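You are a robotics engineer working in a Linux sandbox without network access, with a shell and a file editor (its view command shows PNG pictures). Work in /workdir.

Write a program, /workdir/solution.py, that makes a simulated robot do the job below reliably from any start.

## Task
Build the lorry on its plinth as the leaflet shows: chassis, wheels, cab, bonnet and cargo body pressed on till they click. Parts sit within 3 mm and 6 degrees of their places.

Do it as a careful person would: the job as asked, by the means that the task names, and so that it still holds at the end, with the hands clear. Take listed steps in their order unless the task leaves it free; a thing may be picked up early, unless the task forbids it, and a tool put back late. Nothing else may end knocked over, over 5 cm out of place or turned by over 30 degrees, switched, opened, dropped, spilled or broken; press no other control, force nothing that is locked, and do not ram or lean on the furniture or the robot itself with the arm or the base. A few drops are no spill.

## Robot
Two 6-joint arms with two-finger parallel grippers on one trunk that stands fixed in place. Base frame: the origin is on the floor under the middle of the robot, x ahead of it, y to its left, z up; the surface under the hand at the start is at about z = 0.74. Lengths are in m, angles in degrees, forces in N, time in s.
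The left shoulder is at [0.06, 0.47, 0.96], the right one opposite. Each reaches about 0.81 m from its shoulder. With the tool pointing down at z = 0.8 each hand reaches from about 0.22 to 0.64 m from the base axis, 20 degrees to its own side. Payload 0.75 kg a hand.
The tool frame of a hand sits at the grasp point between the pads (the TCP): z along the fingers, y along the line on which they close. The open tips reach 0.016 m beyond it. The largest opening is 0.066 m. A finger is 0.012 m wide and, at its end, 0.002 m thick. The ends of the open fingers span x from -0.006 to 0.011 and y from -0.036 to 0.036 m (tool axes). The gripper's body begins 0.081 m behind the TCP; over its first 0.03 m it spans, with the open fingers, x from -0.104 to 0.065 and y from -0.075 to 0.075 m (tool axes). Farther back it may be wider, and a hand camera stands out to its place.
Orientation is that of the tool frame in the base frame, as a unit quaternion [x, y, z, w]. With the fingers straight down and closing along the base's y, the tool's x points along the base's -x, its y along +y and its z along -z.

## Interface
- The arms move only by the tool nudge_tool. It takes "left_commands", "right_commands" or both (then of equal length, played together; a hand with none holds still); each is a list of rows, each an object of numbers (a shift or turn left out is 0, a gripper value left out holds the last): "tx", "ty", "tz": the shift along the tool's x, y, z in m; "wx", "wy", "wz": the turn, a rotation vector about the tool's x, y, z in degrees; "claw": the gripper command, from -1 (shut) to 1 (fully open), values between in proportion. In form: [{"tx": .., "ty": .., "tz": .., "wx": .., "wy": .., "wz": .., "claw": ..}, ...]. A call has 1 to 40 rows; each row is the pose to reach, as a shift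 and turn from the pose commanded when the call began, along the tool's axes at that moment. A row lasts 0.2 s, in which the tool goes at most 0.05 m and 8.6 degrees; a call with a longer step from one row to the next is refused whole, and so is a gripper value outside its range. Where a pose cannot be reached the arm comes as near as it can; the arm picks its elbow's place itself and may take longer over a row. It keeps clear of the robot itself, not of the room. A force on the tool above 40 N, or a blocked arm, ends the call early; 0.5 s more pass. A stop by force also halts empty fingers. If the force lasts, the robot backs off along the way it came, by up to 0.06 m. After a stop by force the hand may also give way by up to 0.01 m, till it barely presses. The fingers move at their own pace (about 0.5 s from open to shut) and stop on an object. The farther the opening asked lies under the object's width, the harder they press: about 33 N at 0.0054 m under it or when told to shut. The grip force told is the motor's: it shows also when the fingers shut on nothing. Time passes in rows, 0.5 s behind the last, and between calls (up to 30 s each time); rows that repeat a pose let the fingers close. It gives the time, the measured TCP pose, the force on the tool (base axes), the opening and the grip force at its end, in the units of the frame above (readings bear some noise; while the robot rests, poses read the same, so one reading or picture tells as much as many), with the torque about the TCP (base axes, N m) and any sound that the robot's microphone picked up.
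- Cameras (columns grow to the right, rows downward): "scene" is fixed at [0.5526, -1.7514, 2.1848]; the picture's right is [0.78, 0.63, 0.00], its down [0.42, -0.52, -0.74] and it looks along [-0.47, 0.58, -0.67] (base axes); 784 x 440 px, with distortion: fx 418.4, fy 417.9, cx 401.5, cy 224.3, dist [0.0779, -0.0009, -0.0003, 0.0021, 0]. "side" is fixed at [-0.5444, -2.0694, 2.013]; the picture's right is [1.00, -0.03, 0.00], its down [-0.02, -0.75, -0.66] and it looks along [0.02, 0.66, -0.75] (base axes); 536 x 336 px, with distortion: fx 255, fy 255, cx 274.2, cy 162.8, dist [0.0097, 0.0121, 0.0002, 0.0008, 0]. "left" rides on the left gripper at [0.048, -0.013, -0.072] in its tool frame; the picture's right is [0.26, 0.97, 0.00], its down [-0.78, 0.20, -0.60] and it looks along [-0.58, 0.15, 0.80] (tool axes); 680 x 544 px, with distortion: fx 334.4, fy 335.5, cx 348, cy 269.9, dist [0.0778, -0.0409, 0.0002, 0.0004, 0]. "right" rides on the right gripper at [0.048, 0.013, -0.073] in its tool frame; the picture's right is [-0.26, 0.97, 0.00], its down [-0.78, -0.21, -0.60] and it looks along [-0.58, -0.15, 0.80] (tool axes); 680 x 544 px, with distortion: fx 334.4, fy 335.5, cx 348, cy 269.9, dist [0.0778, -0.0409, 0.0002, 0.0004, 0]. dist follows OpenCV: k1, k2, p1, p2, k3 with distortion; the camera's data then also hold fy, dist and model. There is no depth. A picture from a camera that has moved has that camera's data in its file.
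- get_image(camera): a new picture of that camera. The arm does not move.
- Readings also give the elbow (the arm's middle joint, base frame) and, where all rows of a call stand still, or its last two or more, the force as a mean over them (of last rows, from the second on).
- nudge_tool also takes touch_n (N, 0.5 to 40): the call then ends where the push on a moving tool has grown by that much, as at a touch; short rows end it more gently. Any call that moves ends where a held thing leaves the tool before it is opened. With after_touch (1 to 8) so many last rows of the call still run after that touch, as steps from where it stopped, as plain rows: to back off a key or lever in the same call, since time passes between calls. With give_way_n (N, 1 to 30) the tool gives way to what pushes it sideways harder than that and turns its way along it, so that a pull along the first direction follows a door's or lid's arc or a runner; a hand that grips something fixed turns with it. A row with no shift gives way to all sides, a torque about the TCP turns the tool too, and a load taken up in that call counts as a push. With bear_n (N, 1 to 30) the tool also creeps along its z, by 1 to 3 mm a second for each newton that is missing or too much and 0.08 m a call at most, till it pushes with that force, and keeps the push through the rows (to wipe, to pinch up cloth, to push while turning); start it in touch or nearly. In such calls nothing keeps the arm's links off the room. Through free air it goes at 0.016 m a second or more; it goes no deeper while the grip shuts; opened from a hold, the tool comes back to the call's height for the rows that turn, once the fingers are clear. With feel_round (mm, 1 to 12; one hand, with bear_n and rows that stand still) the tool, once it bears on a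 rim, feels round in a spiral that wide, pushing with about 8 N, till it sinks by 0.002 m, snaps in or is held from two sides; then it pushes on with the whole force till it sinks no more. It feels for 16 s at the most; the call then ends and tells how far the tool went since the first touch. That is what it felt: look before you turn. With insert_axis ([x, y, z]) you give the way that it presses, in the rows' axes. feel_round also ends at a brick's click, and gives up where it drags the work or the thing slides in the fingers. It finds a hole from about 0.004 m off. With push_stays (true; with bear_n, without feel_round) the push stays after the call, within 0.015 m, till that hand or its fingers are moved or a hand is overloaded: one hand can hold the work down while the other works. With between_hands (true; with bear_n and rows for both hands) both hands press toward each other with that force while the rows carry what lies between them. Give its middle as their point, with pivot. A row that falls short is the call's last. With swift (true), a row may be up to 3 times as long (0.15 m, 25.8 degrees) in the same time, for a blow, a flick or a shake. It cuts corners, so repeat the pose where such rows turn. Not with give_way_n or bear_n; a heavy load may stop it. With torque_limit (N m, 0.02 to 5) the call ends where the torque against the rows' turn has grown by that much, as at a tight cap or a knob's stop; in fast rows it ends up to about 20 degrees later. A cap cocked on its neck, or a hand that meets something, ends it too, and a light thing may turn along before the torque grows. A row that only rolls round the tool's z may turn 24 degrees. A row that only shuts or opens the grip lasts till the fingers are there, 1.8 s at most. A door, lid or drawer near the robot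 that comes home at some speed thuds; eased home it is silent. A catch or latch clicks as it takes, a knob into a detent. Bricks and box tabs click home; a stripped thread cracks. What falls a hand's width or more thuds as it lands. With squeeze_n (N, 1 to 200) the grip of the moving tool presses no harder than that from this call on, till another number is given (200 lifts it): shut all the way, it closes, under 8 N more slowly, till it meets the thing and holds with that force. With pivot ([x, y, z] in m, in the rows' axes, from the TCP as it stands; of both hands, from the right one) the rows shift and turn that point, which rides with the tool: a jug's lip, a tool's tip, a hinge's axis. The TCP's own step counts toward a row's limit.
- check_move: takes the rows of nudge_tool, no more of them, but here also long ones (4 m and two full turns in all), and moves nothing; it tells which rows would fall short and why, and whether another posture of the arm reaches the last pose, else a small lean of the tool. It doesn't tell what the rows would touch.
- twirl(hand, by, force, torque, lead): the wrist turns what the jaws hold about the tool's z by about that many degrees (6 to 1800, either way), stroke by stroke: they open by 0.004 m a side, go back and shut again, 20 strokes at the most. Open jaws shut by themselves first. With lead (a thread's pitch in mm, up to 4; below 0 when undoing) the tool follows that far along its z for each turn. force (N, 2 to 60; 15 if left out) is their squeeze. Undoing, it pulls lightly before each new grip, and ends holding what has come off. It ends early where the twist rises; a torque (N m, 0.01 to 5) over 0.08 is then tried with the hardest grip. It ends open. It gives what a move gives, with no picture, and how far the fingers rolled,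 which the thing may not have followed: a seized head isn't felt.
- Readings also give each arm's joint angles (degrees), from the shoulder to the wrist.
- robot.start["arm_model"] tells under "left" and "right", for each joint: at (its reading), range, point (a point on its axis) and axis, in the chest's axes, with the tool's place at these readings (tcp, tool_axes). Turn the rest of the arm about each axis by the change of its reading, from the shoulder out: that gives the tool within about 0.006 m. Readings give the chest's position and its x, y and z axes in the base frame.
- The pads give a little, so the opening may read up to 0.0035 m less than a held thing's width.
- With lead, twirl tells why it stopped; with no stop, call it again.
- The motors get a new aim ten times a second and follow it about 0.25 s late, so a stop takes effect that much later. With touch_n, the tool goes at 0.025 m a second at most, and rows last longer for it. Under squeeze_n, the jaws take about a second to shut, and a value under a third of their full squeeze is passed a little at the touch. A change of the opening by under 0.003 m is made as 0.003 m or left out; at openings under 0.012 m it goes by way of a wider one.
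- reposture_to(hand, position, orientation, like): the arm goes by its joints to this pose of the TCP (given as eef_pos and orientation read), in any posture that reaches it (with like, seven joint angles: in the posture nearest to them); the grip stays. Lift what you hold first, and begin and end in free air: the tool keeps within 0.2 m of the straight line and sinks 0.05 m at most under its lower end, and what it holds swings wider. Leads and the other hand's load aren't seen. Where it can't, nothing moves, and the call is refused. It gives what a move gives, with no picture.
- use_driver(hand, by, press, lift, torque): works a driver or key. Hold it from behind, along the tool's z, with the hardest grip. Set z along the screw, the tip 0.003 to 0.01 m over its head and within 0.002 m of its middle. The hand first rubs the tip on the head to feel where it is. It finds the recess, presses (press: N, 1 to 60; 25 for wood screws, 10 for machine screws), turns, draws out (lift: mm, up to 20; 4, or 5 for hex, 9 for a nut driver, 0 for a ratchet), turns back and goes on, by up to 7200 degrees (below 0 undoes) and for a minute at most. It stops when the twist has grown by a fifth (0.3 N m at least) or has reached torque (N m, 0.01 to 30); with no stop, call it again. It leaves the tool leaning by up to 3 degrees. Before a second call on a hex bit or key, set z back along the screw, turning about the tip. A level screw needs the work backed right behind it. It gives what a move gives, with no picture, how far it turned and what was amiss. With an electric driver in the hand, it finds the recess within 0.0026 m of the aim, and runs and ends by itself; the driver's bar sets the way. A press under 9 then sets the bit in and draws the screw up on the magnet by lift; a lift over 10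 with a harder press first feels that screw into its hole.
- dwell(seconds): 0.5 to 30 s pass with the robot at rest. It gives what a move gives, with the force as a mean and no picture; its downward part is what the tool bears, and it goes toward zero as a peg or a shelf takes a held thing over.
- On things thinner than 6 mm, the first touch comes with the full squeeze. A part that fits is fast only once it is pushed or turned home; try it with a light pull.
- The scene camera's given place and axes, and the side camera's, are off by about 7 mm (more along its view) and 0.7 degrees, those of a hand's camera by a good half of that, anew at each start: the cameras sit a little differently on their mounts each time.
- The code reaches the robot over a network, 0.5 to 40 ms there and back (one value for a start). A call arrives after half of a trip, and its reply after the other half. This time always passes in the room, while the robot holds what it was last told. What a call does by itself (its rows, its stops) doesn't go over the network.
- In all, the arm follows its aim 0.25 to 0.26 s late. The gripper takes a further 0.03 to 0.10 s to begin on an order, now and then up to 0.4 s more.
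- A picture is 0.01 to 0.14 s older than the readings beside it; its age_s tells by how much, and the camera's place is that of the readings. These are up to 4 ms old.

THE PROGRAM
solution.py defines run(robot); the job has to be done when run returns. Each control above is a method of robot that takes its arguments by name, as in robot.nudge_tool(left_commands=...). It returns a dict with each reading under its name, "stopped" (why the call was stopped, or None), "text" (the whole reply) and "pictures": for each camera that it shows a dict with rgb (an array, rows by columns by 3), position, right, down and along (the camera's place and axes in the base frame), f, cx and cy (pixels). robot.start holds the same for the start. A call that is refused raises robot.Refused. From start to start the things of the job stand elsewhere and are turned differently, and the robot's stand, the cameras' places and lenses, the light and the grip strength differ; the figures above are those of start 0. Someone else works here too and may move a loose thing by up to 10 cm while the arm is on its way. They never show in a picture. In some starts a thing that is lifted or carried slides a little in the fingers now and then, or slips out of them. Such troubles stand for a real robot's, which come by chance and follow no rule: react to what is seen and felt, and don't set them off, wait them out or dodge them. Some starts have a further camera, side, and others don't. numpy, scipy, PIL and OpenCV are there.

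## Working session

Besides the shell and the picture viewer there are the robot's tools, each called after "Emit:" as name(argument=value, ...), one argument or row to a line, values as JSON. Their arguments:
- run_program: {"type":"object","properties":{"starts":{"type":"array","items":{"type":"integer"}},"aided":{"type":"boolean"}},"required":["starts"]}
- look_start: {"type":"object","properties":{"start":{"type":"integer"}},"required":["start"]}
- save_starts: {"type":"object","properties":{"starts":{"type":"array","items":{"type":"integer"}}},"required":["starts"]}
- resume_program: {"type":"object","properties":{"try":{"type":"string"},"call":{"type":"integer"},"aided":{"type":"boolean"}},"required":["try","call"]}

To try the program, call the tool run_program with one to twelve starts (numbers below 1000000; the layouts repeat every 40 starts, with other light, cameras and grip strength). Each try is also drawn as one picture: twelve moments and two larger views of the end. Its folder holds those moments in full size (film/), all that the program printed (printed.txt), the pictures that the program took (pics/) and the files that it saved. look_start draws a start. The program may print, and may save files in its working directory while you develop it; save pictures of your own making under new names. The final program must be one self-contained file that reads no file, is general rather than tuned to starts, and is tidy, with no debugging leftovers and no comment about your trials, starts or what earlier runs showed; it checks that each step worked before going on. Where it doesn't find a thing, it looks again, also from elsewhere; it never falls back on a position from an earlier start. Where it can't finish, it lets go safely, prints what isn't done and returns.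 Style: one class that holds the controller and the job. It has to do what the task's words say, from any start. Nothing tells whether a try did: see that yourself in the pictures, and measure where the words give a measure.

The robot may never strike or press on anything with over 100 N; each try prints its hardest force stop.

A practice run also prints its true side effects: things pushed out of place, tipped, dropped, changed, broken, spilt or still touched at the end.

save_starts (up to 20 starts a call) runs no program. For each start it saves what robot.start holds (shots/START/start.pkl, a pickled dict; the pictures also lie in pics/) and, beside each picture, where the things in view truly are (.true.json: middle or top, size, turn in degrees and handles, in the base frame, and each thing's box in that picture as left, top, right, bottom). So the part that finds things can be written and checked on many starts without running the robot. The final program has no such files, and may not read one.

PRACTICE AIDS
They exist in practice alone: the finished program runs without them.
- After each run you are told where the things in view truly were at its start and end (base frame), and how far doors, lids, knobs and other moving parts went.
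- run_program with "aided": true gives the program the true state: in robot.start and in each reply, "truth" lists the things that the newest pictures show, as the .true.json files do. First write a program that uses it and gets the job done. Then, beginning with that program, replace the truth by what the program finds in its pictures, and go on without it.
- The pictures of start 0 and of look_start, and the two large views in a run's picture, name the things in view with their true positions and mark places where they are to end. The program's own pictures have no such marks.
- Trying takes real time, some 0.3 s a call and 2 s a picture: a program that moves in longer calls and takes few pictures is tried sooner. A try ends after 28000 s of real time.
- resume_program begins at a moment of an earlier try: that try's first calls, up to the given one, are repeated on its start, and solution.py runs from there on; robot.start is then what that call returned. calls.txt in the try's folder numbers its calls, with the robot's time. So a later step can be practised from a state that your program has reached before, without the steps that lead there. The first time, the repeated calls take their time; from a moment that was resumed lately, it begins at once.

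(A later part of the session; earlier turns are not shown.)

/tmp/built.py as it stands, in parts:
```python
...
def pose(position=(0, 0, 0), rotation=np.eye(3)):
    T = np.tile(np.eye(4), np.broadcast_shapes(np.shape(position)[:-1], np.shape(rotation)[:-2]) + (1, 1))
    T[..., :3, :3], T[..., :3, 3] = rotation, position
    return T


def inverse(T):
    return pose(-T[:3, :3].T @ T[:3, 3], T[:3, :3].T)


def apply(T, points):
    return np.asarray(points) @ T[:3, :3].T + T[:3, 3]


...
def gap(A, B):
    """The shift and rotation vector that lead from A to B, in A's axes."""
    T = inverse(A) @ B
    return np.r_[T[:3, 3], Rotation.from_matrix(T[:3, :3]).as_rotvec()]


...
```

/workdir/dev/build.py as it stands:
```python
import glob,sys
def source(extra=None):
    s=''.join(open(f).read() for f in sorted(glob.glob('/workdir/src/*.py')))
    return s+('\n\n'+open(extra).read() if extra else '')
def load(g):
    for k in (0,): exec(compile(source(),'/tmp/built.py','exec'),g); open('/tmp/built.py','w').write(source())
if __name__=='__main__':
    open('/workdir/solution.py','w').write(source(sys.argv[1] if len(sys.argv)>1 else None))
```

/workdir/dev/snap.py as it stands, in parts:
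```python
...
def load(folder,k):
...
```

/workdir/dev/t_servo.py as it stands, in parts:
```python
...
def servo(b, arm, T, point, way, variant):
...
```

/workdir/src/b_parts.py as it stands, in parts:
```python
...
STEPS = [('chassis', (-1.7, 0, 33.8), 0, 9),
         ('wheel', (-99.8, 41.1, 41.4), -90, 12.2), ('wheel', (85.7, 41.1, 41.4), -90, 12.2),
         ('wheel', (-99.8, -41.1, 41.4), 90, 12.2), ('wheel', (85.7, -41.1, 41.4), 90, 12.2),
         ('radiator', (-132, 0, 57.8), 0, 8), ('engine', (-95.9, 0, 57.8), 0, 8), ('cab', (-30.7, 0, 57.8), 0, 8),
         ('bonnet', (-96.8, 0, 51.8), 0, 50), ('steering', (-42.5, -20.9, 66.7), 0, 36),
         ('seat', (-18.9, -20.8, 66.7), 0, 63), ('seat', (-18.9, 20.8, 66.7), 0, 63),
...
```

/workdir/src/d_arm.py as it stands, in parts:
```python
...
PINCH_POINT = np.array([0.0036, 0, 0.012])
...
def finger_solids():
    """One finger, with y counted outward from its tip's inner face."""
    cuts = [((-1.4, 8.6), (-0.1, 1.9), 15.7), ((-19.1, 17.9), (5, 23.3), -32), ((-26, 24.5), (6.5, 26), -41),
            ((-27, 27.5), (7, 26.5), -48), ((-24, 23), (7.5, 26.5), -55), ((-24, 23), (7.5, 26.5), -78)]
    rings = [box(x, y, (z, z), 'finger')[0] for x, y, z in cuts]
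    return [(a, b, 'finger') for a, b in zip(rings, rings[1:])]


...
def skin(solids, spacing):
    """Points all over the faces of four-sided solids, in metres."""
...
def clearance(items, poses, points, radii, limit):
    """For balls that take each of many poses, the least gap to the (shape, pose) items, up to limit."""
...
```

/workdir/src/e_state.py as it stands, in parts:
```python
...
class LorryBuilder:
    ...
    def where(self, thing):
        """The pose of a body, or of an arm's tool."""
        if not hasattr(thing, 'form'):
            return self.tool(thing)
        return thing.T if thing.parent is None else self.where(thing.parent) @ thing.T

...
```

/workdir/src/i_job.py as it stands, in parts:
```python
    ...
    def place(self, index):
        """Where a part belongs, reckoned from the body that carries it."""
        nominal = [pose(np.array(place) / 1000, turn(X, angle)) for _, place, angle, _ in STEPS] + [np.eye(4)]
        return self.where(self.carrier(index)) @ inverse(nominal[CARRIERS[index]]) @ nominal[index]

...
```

View /tmp/ov.png

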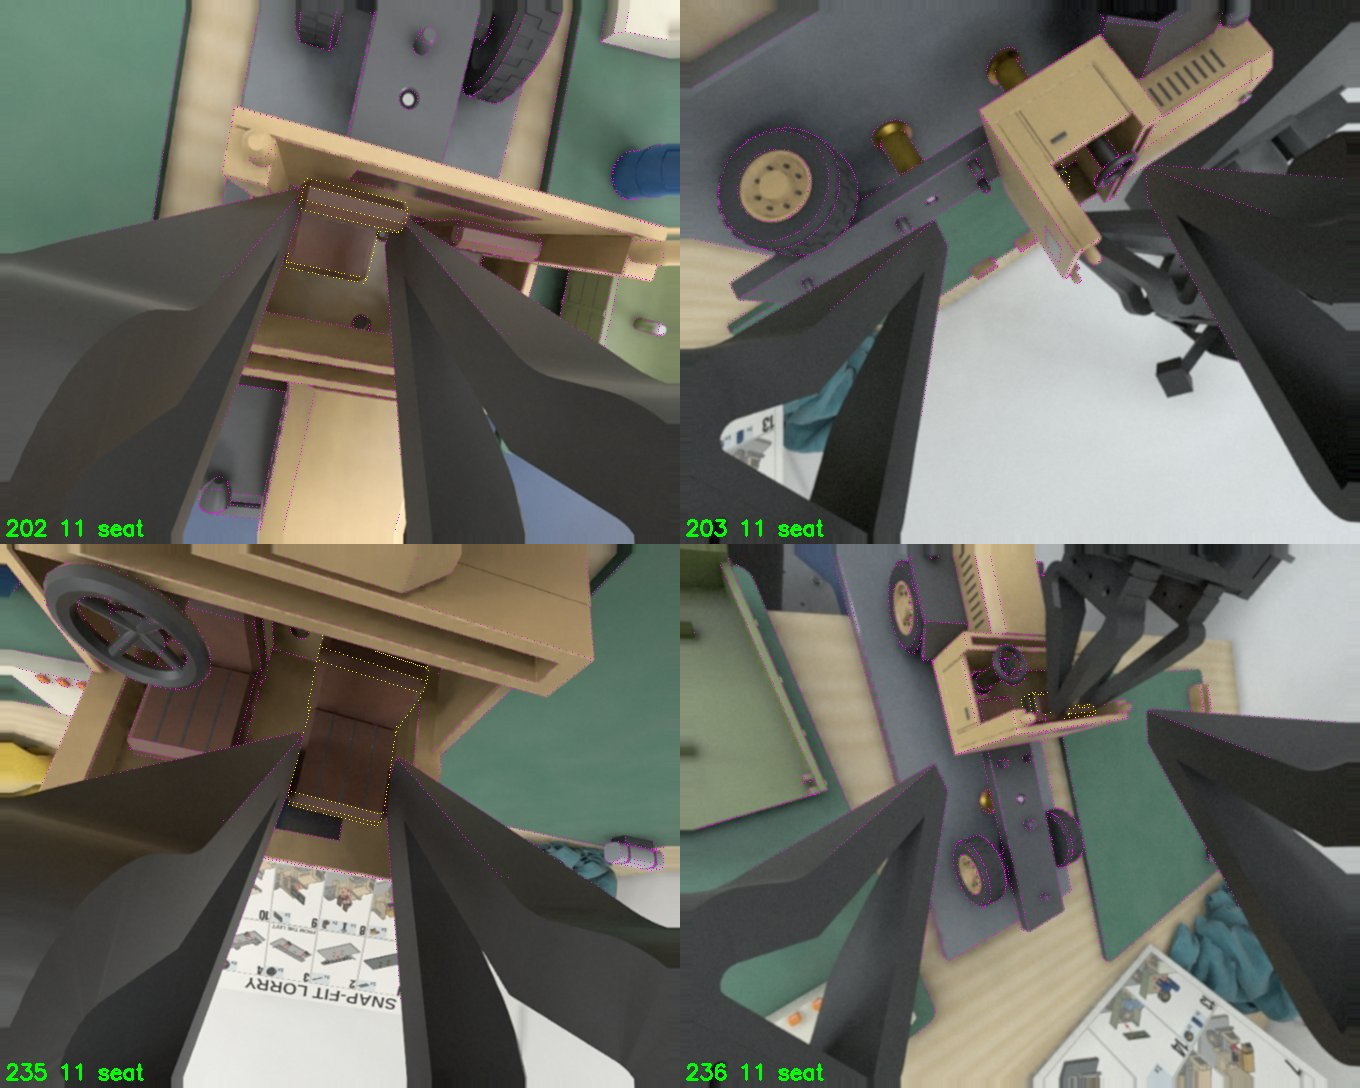

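```bash
cd /workdir && cat > /tmp/p4.py <<'EOF'
from snap import *
np.set_printoptions(precision=1,suppress=True,linewidth=220)
def gaps(folder,k,index):
    b,arm,view,tag=load(folder,k); body=b.parts[index]; cab=b.parts[7]
    fine=skin(finger_solids()[:1],0.7)+Y*arm.width/2; fine=np.vstack([fine,fine*[1,-1,1]])
    print(folder,k,tag,'w %.1f'%(arm.width*1e3),'pinch',apply(inverse(body.T),PINCH_POINT)*1e3,'z',inverse(body.T)[:3,2]*10,'x',inverse(body.T)[:3,0]*10, 'now',gap(b.place(index),b.where(body))*[1e3,1e3,1e3,57,57,57])
    for dy in (0,-1):
        row=[]
        for h in (13,9,6,3,0):
            T=b.place(index)@pose((0,dy/1000*np.sign(STEPS[index][1][1]),h/1000))@inverse(body.T)
            d=np.array([clearance([(cab.form,b.where(cab))],pose(apply(T,fine)),np.zeros((1,3)),0.0,0.004)])[0]
            row.append('%d: %.1f @%s'%(h,d.min()*1e3,np.round(apply(inverse(b.where(cab))@T,fine[d.argmin()])*1e3)))
        print('   dy',dy,' | '.join(row))
for k in (200,202,206,212,233,266,272): gaps('033_start40',k,11)
f=open('/workdir/runs/033_start40/servo.pkl','rb')
while True:
    try: tag,n,t=pickle.load(f)
    except EOFError: break
    if tag=='11 seat' and len(t)>70:
        print(n); print(t[::max(len(t)//24,1)][:,[0,5,6,2,3,4]].T)
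EOF
dev/py /tmp/p4.py
```

```text
033_start40 200 11 seat w 24.8 pinch [ 3.9 -0.1 34.7] z [ 5.1 -0.1 -8.6] x [8.6 0.  5.1] now [-0.4 -0.8 12.6  0.3  0.2  0.4]
   dy 0 13: -0.7 @[19. 39. 64.] | 9: -0.7 @[19. 39. 60.] | 6: -0.7 @[19. 39. 57.] | 3: -0.7 @[19. 39. 54.] | 0: -0.7 @[19. 39. 51.]
   dy -1 13: -0.3 @[19. 38. 65.] | 9: -0.3 @[19. 38. 61.] | 6: -0.3 @[19. 38. 58.] | 3: -0.3 @[19. 38. 55.] | 0: -0.3 @[19. 38. 52.]
033_start40 202 11 seat w 24.8 pinch [ 3.9 -0.1 34.6] z [ 5.1 -0.1 -8.6] x [8.6 0.  5.1] now [ 0.8 -1.1  5.8  0.1 -0.4  0.4]
   dy 0 13: -0.7 @[19. 39. 64.] | 9: -0.7 @[19. 39. 60.] | 6: -0.7 @[19. 39. 57.] | 3: -0.7 @[19. 39. 54.] | 0: -0.7 @[19. 39. 51.]
   dy -1 13: -0.3 @[19. 38. 65.] | 9: -0.3 @[19. 38. 61.] | 6: -0.3 @[19. 38. 58.] | 3: -0.3 @[19. 38. 55.] | 0: -0.3 @[19. 38. 52.]
033_start40 206 11 seat w 24.8 pinch [ 3.8 -0.  35. ] z [ 5.2 -0.2 -8.6] x [8.6 0.1 5.2] now [ 0.2 -1.3 13.2  0.8  0.1  0.1]
   dy 0 13: -0.6 @[19. 39. 63.] | 9: -0.6 @[19. 39. 59.] | 6: -0.6 @[19. 39. 56.] | 3: -0.6 @[19. 39. 53.] | 0: -0.6 @[19. 39. 50.]
   dy -1 13: -0.2 @[19. 38. 64.] | 9: -0.2 @[19. 38. 60.] | 6: -0.2 @[19. 38. 57.] | 3: -0.2 @[19. 38. 54.] | 0: -0.2 @[19. 38. 51.]
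033_start40 212 11 seat w 25.1 pinch [ 3.8  0.1 35. ] z [ 5.1 -0.4 -8.6] x [8.6 0.3 5.1] now [-0.6 -0.6 13.6  0.5 -0.1 -0.4]
   dy 0 13: -0.7 @[19. 39. 62.] | 9: -0.7 @[19. 39. 58.] | 6: -0.7 @[19. 39. 55.] | 3: -0.7 @[19. 39. 52.] | 0: -0.7 @[19. 39. 49.]
   dy -1 13: -0.3 @[19. 38. 63.] | 9: -0.3 @[19. 38. 59.] | 6: -0.3 @[19. 38. 56.] | 3: -0.3 @[19. 38. 53.] | 0: -0.3 @[19. 38. 50.]
033_start40 233 11 seat w 24.8 pinch [ 3.9  0.1 33.7] z [ 6.   0.1 -8. ] x [-8.  0. -6.] now [-1.7  0.3 12.1  0.5  0.3  0.3]
   dy 0 13: -0.9 @[19. 39. 65.] | 9: -0.9 @[19. 39. 61.] | 6: -0.9 @[19. 39. 58.] | 3: -0.9 @[19. 39. 55.] | 0: -0.9 @[19. 39. 52.]
   dy -1 13: -0.5 @[19. 39. 66.] | 9: -0.5 @[19. 39. 62.] | 6: -0.5 @[19. 39. 59.] | 3: -0.5 @[19. 39. 56.] | 0: -0.5 @[19. 39. 53.]
033_start40 266 11 seat w 24.8 pinch [ 3.4 -0.6 33.9] z [ 5.  -0.  -8.7] x [ 8.7 -0.   5. ] now [-1.2  1.5 11.8  0.7  0.3  0.2]
   dy 0 13: -0.1 @[19. 38. 63.] | 9: -0.1 @[19. 38. 59.] | 6: -0.1 @[19. 38. 56.] | 3: -0.1 @[19. 38. 53.] | 0: -0.1 @[19. 38. 50.]
   dy -1 13: 0.3 @[18. 38. 64.] | 9: 0.3 @[18. 38. 60.] | 6: 0.3 @[18. 38. 57.] | 3: 0.3 @[18. 38. 54.] | 0: 0.3 @[18. 38. 51.]
033_start40 272 11 seat w 24.8 pinch [ 3.4 -0.7 34. ] z [ 5.3 -0.1 -8.5] x [8.5 0.2 5.3] now [ 0.1  0.4 13.2  0.1  0.1  0.1]
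   dy 0 13: 0.1 @[18. 38. 62.] | 9: 0.1 @[18. 38. 58.] | 6: 0.1 @[18. 38. 55.] | 3: 0.1 @[18. 38. 52.] | 0: 0.1 @[18. 38. 49.]
   dy -1 13: 0.5 @[18. 38. 64.] | 9: 0.5 @[18. 38. 60.] | 6: 0.5 @[18. 38. 57.] | 3: 0.5 @[18. 38. 54.] | 0: 0.5 @[18. 38. 51.]
1362
[[12.7 11.5 10.7 10.   9.   8.7  8.2  7.1  7.   6.9  6.9  6.9  6.9  6.3  6.2  6.1  5.9  5.8  5.8  5.7  5.6  5.6  5.7  5.6  5.5  5.5  5.5]
 [ 0.4  0.5  0.2  0.1  0.2  0.3  0.4 -0.  -0.6 -0.6 -0.8  0.4  0.6 -0.1 -0.  -0.3 -0.7 -0.7 -0.7 -0.6 -0.7 -0.7 -0.7 -0.9 -1.1 -1.1 -1.4]
 [ 0.8  1.   1.   1.1  1.   1.1  1.1  1.   1.6  1.6  1.9  0.7  0.3  0.3  0.4  0.4  0.2  0.3  0.4  0.5  0.5  0.6  0.9  0.8  1.   1.   1.2]
 [ 0.  -0.7  0.4  0.2  0.6  0.4  0.   2.7  1.2 -0.1  4.7 -2.6 -4.8  3.1  3.7  3.9  8.5  9.5  9.8  7.2  7.8  8.4  9.   9.6  9.7 10.8 11.4]
 [ 0.7  2.   4.3  4.7  5.9  5.1  4.4 12.2  9.8  9.6 11.8  1.4  3.2 12.5 10.7 13.2 21.6 21.  17.5 17.6 19.3 19.6 19.4 20.6 21.9 21.9 22.5]
 [ 0.   2.   4.   4.   1.   7.   0.   5.  11.  17.  23.  29.  35.   2.   8.  14.  20.  26.  32.   3.   9.  15.  21.  27.  33.  39.  45. ]]
1498
[[11.5 10.7 10.1  9.5  9.5  9.4  9.1  6.5  6.3  6.3  6.1  5.9  5.9  5.8  5.9  5.8  5.9  5.9  5.8  5.7  5.7  5.7  5.6  5.6  5.6]
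 [ 0.4  0.4  0.5  0.5  0.7  0.6  1.   0.8  0.4  0.4  0.1 -0.  -0.1 -0.2 -0.2 -0.3 -0.2 -0.4 -0.6 -0.7 -0.8 -0.7 -0.7 -0.8 -0.9]
 [ 1.3  1.3  1.3  1.4  1.3  1.2  0.7  0.5  0.6  0.6  0.4  0.5  0.5  0.6  0.6  0.8  0.9  0.9  0.9  0.9  0.9  1.   0.9  1.1  1.2]
 [ 0.   0.  -0.5 -1.8 -2.8 -1.   0.1  1.   3.4  3.8  3.4  8.9  9.4  9.9  9.8  9.8  7.4  7.9  8.4  8.9  9.4  9.9  9.8 10.5 11.4]
 [ 1.6  2.8  4.5  3.   1.3  3.9  0.6  3.2  8.4  7.1 10.9 17.4 18.5 17.3 15.5 17.4 15.  16.  17.2 20.2 21.1 21.5 20.5 18.7 19.9]
 [ 0.   0.   5.   4.   9.  14.   3.   0.   5.  10.  15.  20.  25.  30.  35.   0.   5.  10.  15.  20.  25.  30.  35.  40.  45. ]]
1592
[[13.6 12.9 12.3 11.9 11.6 10.9 10.5 10.3 10.1  9.9  9.6  7.7  6.3  6.2  6.3  6.2  6.3  6.2  6.2  6.2  6.3  6.3  6.1  6.1  6.1  5.9  5.9  5.9]
 [ 0.5  0.3  0.4  0.4  0.4  0.3  0.3  0.3  0.3  0.1  0.1  0.2 -0.2 -0.6 -0.6 -0.7 -0.7 -0.7 -1.  -0.8 -0.8 -0.6  1.2  0.6 -0.2 -0.7 -0.8 -1. ]
 [ 0.7  0.9  1.   1.1  0.9  1.1  1.   1.   1.   1.2  1.2  0.7  1.1  1.4  1.6  1.6  1.6  1.6  1.6  1.8  1.9  1.8  0.8  0.9  0.7  0.9  1.1  1.3]
 [ 0.   0.8 -0.3  0.  -0.2  0.2  0.3  0.2  0.6  0.9  0.3  0.   1.9  3.3  2.8  2.4  1.8  1.7  4.9  5.   3.9  1.  -1.2  1.9  2.5  8.1 11.3 11.6]
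 [ 1.2  2.4  2.2  3.1  3.4  4.4  4.9  5.4  5.6  5.8  4.6  4.6  8.  10.4  9.5 11.4  9.4 10.7 14.4 10.1  7.4  3.1  6.3 11.3 12.4 17.1 17.8 19.4]
 [ 0.   3.   2.   0.   3.   2.   5.   1.   4.   7.  10.   0.   2.   5.   8.  11.  14.  17.  20.  23.  26.  29.  32.  35.  38.  41.  44.  47. ]]
1877
[[11.7 10.9 10.1  9.7  9.   8.1  6.7  6.6  6.7  6.6  6.7  6.8  6.3  5.9  5.7  5.7  5.6  5.2  5.1  5.1  5.   5.   5.   4.9  4.9]
 [ 1.5  1.   0.6  0.5  0.5 -0.2 -0.2 -0.3 -0.2 -0.4 -0.6 -0.3  0.1 -0.3 -0.5 -0.6 -0.8 -0.8 -1.  -1.  -1.1 -1.3 -1.2 -1.2 -1.4]
 [-0.3  0.4  1.4  1.2  1.3  2.   1.9  2.1  2.   1.7  2.1  1.7  0.5  0.7  0.7  0.8  0.8  0.8  0.8  0.9  0.8  0.9  0.9  0.8  0.9]
 [ 0.   0.2  0.  -0.5  1.   0.2  0.6 -0.2 -3.4  3.   5.2 -0.5  0.8  4.6  7.6  8.3  8.9  7.   7.6  8.2  8.8  9.4  9.7 10.6 11.2]
 [ 1.1  2.5  4.6  5.2  7.2  6.4  7.   7.9  3.8 13.2 14.3  8.6 10.3 14.4 17.6 17.6 19.5 20.4 22.6 21.9 23.7 26.6 22.6 22.8 24.6]
 [ 0.   1.   0.   6.   1.   3.   1.   7.  13.  19.  25.  31.  37.   2.   8.  14.  20.   1.   7.  13.  19.  25.  31.  37.  43. ]]
2176
[[11.9 10.9 10.   7.7  6.9  6.2  5.9  5.5  5.5  5.5  5.4  5.4  5.4  5.4  5.5  5.5  5.5  5.4  5.3  5.1  5.   5.   4.9  4.9  4.9  4.9]
 [ 1.2  0.8  0.4 -0.1 -0.4 -0.3 -0.5 -0.8 -0.9 -1.3 -1.3 -1.3 -1.5 -1.4 -1.4 -1.4 -1.5 -1.6 -1.7 -1.9 -1.9 -1.8 -2.  -2.  -2.  -2.1]
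 [-1.5 -0.9 -0.2  0.4  0.9  0.8  0.6  0.3  0.3  0.5  0.5  0.5  0.6  0.5  0.7  0.8  0.9  1.   1.2  1.2  1.1  1.1  0.9  0.9  1.   1.1]
 [ 0.   0.   0.   0.   0.3 -0.2  0.5  5.3  7.1  7.9  7.   7.3  7.6  7.9  8.3  8.5  8.8  9.1  9.4  9.7  8.7  9.5  8.4  9.8 11.2 11.5]
 [ 1.2  1.3  2.4  2.5  2.1  3.8  6.3 11.4 12.5 16.3 12.9 13.9 15.4 16.2 16.4 17.9 16.5 18.9 18.8 20.4 18.8 16.8 19.3 17.5 19.1 19.5]
 [ 0.   0.   0.   0.   1.   4.   2.   5.   8.  11.   1.   4.   7.  10.  13.  16.  19.  22.  25.  28.  31.  34.  37.  40.  43.  46. ]]
```

```bash
cd /workdir && ls && wc -l src/*.py && cat dev/mk.sh && cat dev/t_job.py && ls runs | tail -12
```

```text
__pycache__
dev
pics
runs
shots
solution.py
src
start0
   183 src/a_geo.py
   178 src/b_parts.py
   164 src/c_see.py
   182 src/d_arm.py
   328 src/e_state.py
   256 src/f_find.py
   307 src/g_move.py
   203 src/h_plan.py
   684 src/i_job.py
  2485 total
#!/bin/sh
# builds solution.py = src + harness + given test
cat /workdir/dev/harness.py "$1" > /tmp/t2.py && python3 /workdir/dev/build.py /tmp/t2.py && python3 -m py_compile /workdir/solution.py
def run(robot):
    b = Dev(robot)
    try:
        b.build()
    except Exception:
        b.write(traceback.format_exc()); print(traceback.format_exc()[-300:])
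    b.finish()
032_start1
032_start12
032_start19
032_start2
033_start40
033_start43
033_start45
033_start48
033_start49
033_start55
033_start56
033_start57
```

```bash
cd /workdir && cat src/b_parts.py
```

```text
# ---------------------------------------------------------------- the kit (millimetres; x to the lorry's rear, z up)

# Log brightness and two log colour ratios of each paint, and how much light and shade spread them.
PALETTE = dict(
    mat=(4.5, -0.33, -0.02, 0.45, 0.07, 0.08), wood=(5.1, 0.10, -0.31, 0.35, 0.06, 0.08),
    slate=(4.8, -0.04, 0.03, 0.4, 0.06, 0.07), brass=(4.2, 0.21, -1.05, 0.6, 0.12, 0.35),
    steel=(5.1, -0.02, -0.05, 0.6, 0.08, 0.1), black=(4.25, -0.045, 0.0, 0.45, 0.07, 0.08),
    hole=(3.5, -0.08, -0.06, 0.45, 0.15, 0.25), tan=(4.95, 0.16, -0.51, 0.45, 0.07, 0.1),
    floor=(4.35, 0.21, -0.56, 0.45, 0.07, 0.12), glass=(4.8, -0.2, 0.13, 0.45, 0.07, 0.12),
    red=(4.6, 0.83, -0.5, 0.45, 0.2, 0.16), grey=(5.0, -0.07, 0.02, 0.4, 0.06, 0.07),
    iron=(4.55, -0.08, 0.01, 0.45, 0.07, 0.08), leather=(4.3, 0.37, -0.46, 0.45, 0.1, 0.12),
    olive=(4.35, -0.085, -0.42, 0.45, 0.06, 0.12), blue=(4.35, -0.41, 0.57, 0.62, 0.15, 0.18),
    cream=(5.35, 0.02, -0.14, 0.35, 0.06, 0.08), amber=(4.85, 0.42, -0.73, 0.45, 0.2, 0.28),
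    stand=(4.45, 0.16, -0.52, 0.5, 0.08, 0.13), tyre=(3.95, -0.02, -0.01, 0.45, 0.07, 0.08),
    grille=(4.0, -0.05, -0.18, 0.55, 0.14, 0.2), finger=(3.8, 0.0, -0.02, 0.5, 0.07, 0.09))
PAINTS = list(PALETTE)
TONES, SPREADS = np.array(list(PALETTE.values()), np.float32).reshape(-1, 2, 3).transpose(1, 0, 2)


def span(half, middle=0.0):
    return middle - half, middle + half


def peg(at, radius, low, high, paint):
    return [rod('z', at, radius, low, high - 1.5, paint), rod('z', at, radius, high - 1.5, high, paint, radius - 0.8)]


def hole(at, radius, level):
    return rod('z', at, radius, level - 0.02, level + 0.02, 'hole')


def bevelled(a, b, top, bottom=0.01):
    """The outline of a rectangle with its upper and lower corners cut."""
    return [(a[0] + bottom, b[0]), (a[1] - bottom, b[0]), (a[1], b[0] + bottom), (a[1], b[1] - top),
            (a[1] - top, b[1]), (a[0] + top, b[1]), (a[0], b[1] - top), (a[0], b[0] + bottom)]


def mat_solids(side):
    """A parts mat with its wheel cradles and, on the right, the slotted holders."""
    solids = [prism('z', bevelled(span(165), span(165), 4.7, 4.7), 0, 8, 'mat')]
    for offset in (-1, 1):
        solids += [box(span(21, x), span(1.9, 128.2 * side + 11.7 * offset), (8, 25.4), 'stand') for x in CRADLES]
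        solids += [box(span(2.8, x + 5.8 * offset), span(30, -18), (8, 16.7), 'stand') for x in HOLDERS if side < 0]
    return solids


def furniture_solids():
    """From the left mat's middle: the table, the leaflet and the shirt at its back, and the wall at its side."""
    leaflet = prism('y', [(215, 0), (400, 0), (400, 275), (350, 275)], -1100, 325, 'cream')
    return ([box((-205, 450), (-1100, 325), (-30, 0), 'wood')],
            [leaflet, box((192, 400), (-50, 200), (0, 85), 'cream')],
            [box((-700, 450), (325, 600), (0, 900), 'cream')])


def kit_solids():
    """The plinth and each kind of part."""
    kit = {'plinth': [box(span(155), span(72), (0, 11.7), 'slate')]}
    for x, radius in ((-34.8, 4.7), (40.4, 3.3)):
        kit['plinth'] += [rod('z', (x, 0), 10.7, 11.7, 16.3, 'brass', 8), rod('z', (x, 0), 7.9, 16.3, 48, 'brass')]
        kit['plinth'] += peg((x, 0), radius, 48, 57, 'steel')
    kit['chassis'] = [
        box((-138.4, 144), span(19.9), (14.2, 24), 'black'), box((-144, -138.4), span(43.7), (14.8, 22.8), 'black'),
        hole((-33, 0), 5.2, 24), hole((42, 0), 3.7, 24)]
    for x in (-98.1, 87.4):
        kit['chassis'] += [prism('y', bevelled(span(7, x), span(7, 7.6), 3.5, 3.5), -30.3, 30.3, 'black'),
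                           rod('y', (x, 7.6), 3.3, -44.2, 44.2, 'steel')]
    for x, y, radius in ((-130.3, 12, 2.8), (-130.3, -12, 2.8), (-106.2, 0, 3.3), (-82.1, 0, 2.3), (-47.9, 0, 3.3),
                         (-11.9, 0, 2.3), (13.1, 12, 2.8), (13.1, -12, 2.8), (62.1, 0, 3.3), (122.2, 0, 2.3)):
        kit['chassis'].append(rod('z', (x, y), radius, 24, 32, 'black', radius - 0.4))
    kit['wheel'] = [
        rod('z', (0, 0), 25.9, -6.6, 6.6, 'tyre'), rod('z', (0, 0), 15.2, 9, 9.15, 'tan'), hole((0, 0), 4, -9.1),
        *mirrored([rod('z', (0, 0), 25.9, 6.6, 9.1, 'tyre', 23)], 'z')]
    kit['radiator'] = [
        prism('x', bevelled(span(22), (0, 44.2), 6.1), -6.1, 6.1, 'tan'), rod('z', (0, 0), 2.9, 44, 46.8, 'steel'),
        box(span(6.12), span(18), (6.6, 37.3), 'grille')]
    kit['engine'] = [
        box(span(21.9), span(12.9), (0, 24.1), 'iron'), box((-20.1, 7.8), span(9), (24.1, 30.3), 'red'),
        rod('z', (15.3, 0), 6, 24.1, 35, 'black')]
    kit['cab'] = [
        box(span(29.9), span(45.9), (0, 8.8), 'tan'), box((-20.9, 26.6), span(43.1), (1, 8.9), 'floor'),
        box((-30, -20.9), span(46), (0.1, 43.9), 'tan'), box((26.6, 30), span(46), (0.1, 72), 'tan'),
        box((-27.7, -23.3), span(42.3), (43, 43.92), 'floor'), box((26.58, 30.02), span(22), (50.1, 64.1), 'black'),
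        hole((-18.8, 0), 3.4, 8.9), hole((17, 0), 2.5, 8.9), rod('z', (-11.8, -20.9), 2.4, 8.9, 18, 'black')]
    kit['cab'] += mirrored([
        box(span(29), (43.1, 46.05), (0.1, 35.9), 'tan'), box((18.3, 29.9), (38.1, 45.9), (0.1, 71.9), 'tan'),
        rod('z', (23.6, 40.1), 2.4, 71.9, 79, 'tan'), rod('z', (11.8, 14.8), 2, 8.9, 17.5, 'floor'),
        rod('z', (11.8, 26.8), 2, 8.9, 17.5, 'floor')])
    kit['bonnet'] = [prism('x', bevelled(span(23.4), (43.7, 50), 6.2), -28.3, 35.3, 'tan')] + mirrored([
        box((-28.3, 35.3), (20.4, 23.4), (0, 43.7), 'tan'), box((-28.2, 35.2), (17, 20.4), (6, 43.7), 'tan'),
        rod('x', (40, 27.7), 5.2, -21.9, -15, 'black', 3), rod('x', (40, 27.7), 5, -22.2, -21.9, 'steel')])
    for (x0, z0), (x1, z1) in (((-35, 12.2), (-23, 22.2)), ((-23, 22.2), (19.1, 22.2)), ((19.1, 22.2), (35.2, 7.1))):
        wing = [(x0, z0), (x1, z1), (x1, z1 - 2.5), (x0, z0 - 2.5)]
        kit['bonnet'] += mirrored([prism('y', wing, 23.4, 52.1, 'black')])
    rim = rod('y', (9.65, 37), 1.9, 0, 0, 'black')[0]
    kit['steering'] = [
        rod('z', (0, 0), 7.45, 0, 3, 'black'), rod('z', (0, 0), 7.45, 3, 5, 'black', 4.9),
        rod('z', (0, 0), 4.9, 5, 33.5, 'black'), rod('z', (0, 0), 4, 33.5, 36.1, 'black'),
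        *[(rim @ turn(Z, angle), rim @ turn(Z, angle + 22.5), 'black') for angle in np.arange(0, 360, 22.5)]]
    kit['seat'] = [
        box(span(12), span(12.7), (0, 9.7), 'black'),
        prism('y', bevelled(span(12), (9.7, 15.5), 2), -13, 13, 'leather'),
        prism('y', bevelled((5.1, 12), (13, 44), 1.9), -12.2, 12.2, 'leather')]
    kit['windscreen'] = [
        box(span(2), span(42), (0, 38), 'tan'), *mirrored([box(span(2.02), (1.7, 37.9), (15, 35.1), 'glass')])]
    arch = [(-46, 0), (46, 0), (46, 8.2), (42.3, 11.6), (15.1, 13.6), (-15.1, 13.6), (-42.3, 11.6), (-46, 8.2)]
    kit['roof'] = [prism('x', arch, -29, 29, 'cream')]
    kit['roof'] += [box((-28.2, -22.2), span(2.9, y), (12.6, 16), 'amber') for y in (-13, 0, 13)]
    kit['tank'] = [
        box(span(8.6), span(18.9), (0, 10), 'black'),
        prism('y', bevelled(span(9.9), (9.4, 31), 3.7, 3.7), -28, 28, 'grey'),
        *mirrored([prism('y', bevelled(span(10.1), (9.2, 31.2), 3.8, 3.8), 15.5, 18.6, 'black')])]
    kit['cargo'] = [
        box(span(60), span(49.9), (12.3, 15.9), 'olive'), box((-60.01, -56.1), span(50.01), (12.3, 48), 'olive'),
        box(span(48), span(20), (0, 12.3), 'olive'), *peg((20, 0), 3.4, 15.9, 29.2, 'steel')]
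    kit['cargo'] += mirrored([
        box(span(59.9), (46.4, 50), (12.3, 40.1), 'olive'), box((49, 51.9), (42.2, 46.4), (15.9, 40), 'olive'),
        box((56.7, 59.8), (42.2, 46.4), (15.9, 40), 'olive'), *peg((-35, 22), 3.6, 15.9, 26.1, 'olive')])
    kit['drum'] = [
        rod('z', (0, 0), 13.9, 0.05, 42.15, 'blue'), *[rod('z', (0, 0), 14.5, z, z + 0.8, 'blue') for z in (0, 41.4)]]
    kit['tailgate'] = [
        box(span(2), span(46), (0, 26), 'olive'), *mirrored([box(span(2.02), (27.9, 38.2), (17.4, 23.4), 'red')])]
    return kit


CRADLES, HOLDERS = (-118.1, -28), (98.3, 140.3)
ROUND = ('wheel', 'steering', 'drum')
REVERSIBLE = ('radiator', 'windscreen', 'tank', 'tailgate')
# The steps that end with a click, each with the places, on its part or on what that carries, to press it home.
CLICKS = {0: ((3, 0, 24), (30, 0, 24), (13.1, 0, 55), (29.1, 0, 72)), 8: ((3, 0, 50),),
          7: ((0, 0, 8.9), (9, 0, 8.9), (-9, 12, 8.9), (0.5, 0, 85.6)),
          15: ((0, 0, 15.9), (-18, 0, 15.9), (3, 0, 34.2)), **dict.fromkeys((1, 2, 3, 4, 18), ((0, 0, 9.1),))}
# The steps whose parts first go down a narrow passage: its lower end, the pegs' depth and the shift to its middle.
PASSAGES = {8: (10, 6, 0, 0), 9: (15, 9, 5, 0), 10: (13.5, 9, 1.1, 5), 11: (13.5, 9, -1.5, -4), 14: (14, 8, 5, 0)}

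# The leaflet's steps: part, its place on the plinth, its turn about x there, and the depth to which it engages.
STEPS = [('chassis', (-1.7, 0, 33.8), 0, 9),
         ('wheel', (-99.8, 41.1, 41.4), -90, 12.2), ('wheel', (85.7, 41.1, 41.4), -90, 12.2),
         ('wheel', (-99.8, -41.1, 41.4), 90, 12.2), ('wheel', (85.7, -41.1, 41.4), 90, 12.2),
         ('radiator', (-132, 0, 57.8), 0, 8), ('engine', (-95.9, 0, 57.8), 0, 8), ('cab', (-30.7, 0, 57.8), 0, 8),
         ('bonnet', (-96.8, 0, 51.8), 0, 50), ('steering', (-42.5, -20.9, 66.7), 0, 36),
         ('seat', (-18.9, -20.8, 66.7), 0, 63), ('seat', (-18.9, 20.8, 66.7), 0, 63),
         ('windscreen', (-56.2, 0, 91.8), 0, 10), ('roof', (-30.2, 0, 129.8), 0, 7),
         ('tank', (11.4, 0, 57.8), 0, 14), ('cargo', (85.4, 0, 57.8), 0, 8),
         ('drum', (50.4, 22, 73.7), 0, 10), ('drum', (50.4, -22, 73.7), 0, 10), ('wheel', (105.4, 0, 82.8), 0, 13),
         ('tailgate', (139.7, 0, 73.7), 0, 24)]
# For each step, the step whose part carries it; -1 is the plinth.
CARRIERS = [-1] + [0] * 8 + [7] * 5 + [0] * 2 + [15] * 4
ROAD_WHEELS, CAB, ROOF = (1, 2, 3, 4), 7, 13
ON_RIGHT_MAT = (3, 4, 12, 13, 15, 16, 17, 18, 19)
FINDING_ORDER = (1, 2, 3, 4, 12, 19, 0, 7, 8, 15, 13, 18, 16, 17, 14, 6, 5, 10, 11, 9)
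# The steps whose parts come in a cradle or holder: the place on the mat and the turn about x.
STANDS = {1: ((-118.1, 128.2, 34), -90), 2: ((-28, 128.2, 34), -90), 3: ((-118.1, -128.2, 34), 90),
          4: ((-28, -128.2, 34), 90), 12: ((140.3, -18, 8), 0), 19: ((98.3, -18, 8), 0)}

# Where each part can be pinched: the point between the fingertips, the closing axis, the width and a cost.
PINCHES = dict(
    chassis=[((x, 0, 18), Y, 39.8, abs(x + 4) / 20) for x in (-24, -4, 16)],
    wheel=[((0, 0, 0), Y, 51.8, 0), ((0, 0, 2), Y, 51.8, 0.5), ((0, 17, 0), Z, 18.2, 3)],
    radiator=[((0, 0, 30), X, 12.2, 0), ((0, 0, 28), Y, 44, 0.3), ((0, 0, 12), X, 12.2, 1), ((0, 0, 12), Y, 44, 1.3)],
    engine=[((0, 0, 15), Y, 25.8, 0), ((0, 0, 15), X, 43.8, 0.3)],
    cab=[((0, 0, 35), X, 60, 0), ((-25.5, 0, 34), X, 9.1, 0.6), ((28.3, 0, 62), X, 3.4, 1.5)]
    + [((0, y, 34), X, 60, 2) for y in (-32, 32)] + [((x, y, 29), Y, 3, 1.5) for x in (-2, 8) for y in (-44.5, 44.5)]
    + [((x, y, 18), Z, 35.9, 2.5) for x in (-11, -3) for y in (-45, 45)],
    bonnet=[((4, 0, 35), Y, 46.8, 0)] + [((x, 0, 46.8), Z, 6.3, 3) for x in (-21, 28)],
    steering=[((0, 0, 35.5), Y, 23.2, 0), ((0, 0, 20), Y, 9.8, 1), ((0, 0, 12), Y, 9.8, 1.5)],
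    seat=[((7.5, 0, 38), Y, 24.4, 0), ((3.2, 0, 34), Y, 24.4, 0.4), ((0, 0, 9), Y, 26, 0.5),
          ((8.5, 0, 33), X, 6.9, 0.5), ((0, 0, 7), X, 24, 0.5)],
    windscreen=[((0, y, 29), X, 4, abs(y) / 40) for y in (-24, 0, 24)]
    + [((x, y, 19), Z, 38, 1) for x in (-2.3, 2.3) for y in (-16, 16)],
    roof=[((0, y, 6.5), X, 58, abs(y) / 30) for y in (-20, 0, 20)],
    tank=[((x, 0, 21), Y, 56, abs(x) / 10) for x in (-7, -3, 0, 3, 7)] + [((0, 0, 21), X, 19.8, 0)],
    cargo=[((-58, y, 37), X, 3.9, 0.2 + abs(y) / 40) for y in (-20, 0, 20)] + [((0, 0, 5), Y, 40, 2)]
    + [((x, y, 29), Y, 3.6, abs(x) / 40) for x in (-25, 0, 25) for y in (-48.2, 48.2)],
    drum=[((0, 0, 30), Y, 28, 0), ((0, 0, 21), Y, 28, 0.3), ((0, 0, 11), Y, 28, 1), ((0, 6, 21.3), Z, 42.6, 2)],
    tailgate=[((0, y, 19), X, 4, abs(y) / 40) for y in (-20, 0, 20)]
    + [((x, y, 13), Z, 26, 1) for x in (-2.3, 2.3) for y in (-18, 18)])
```

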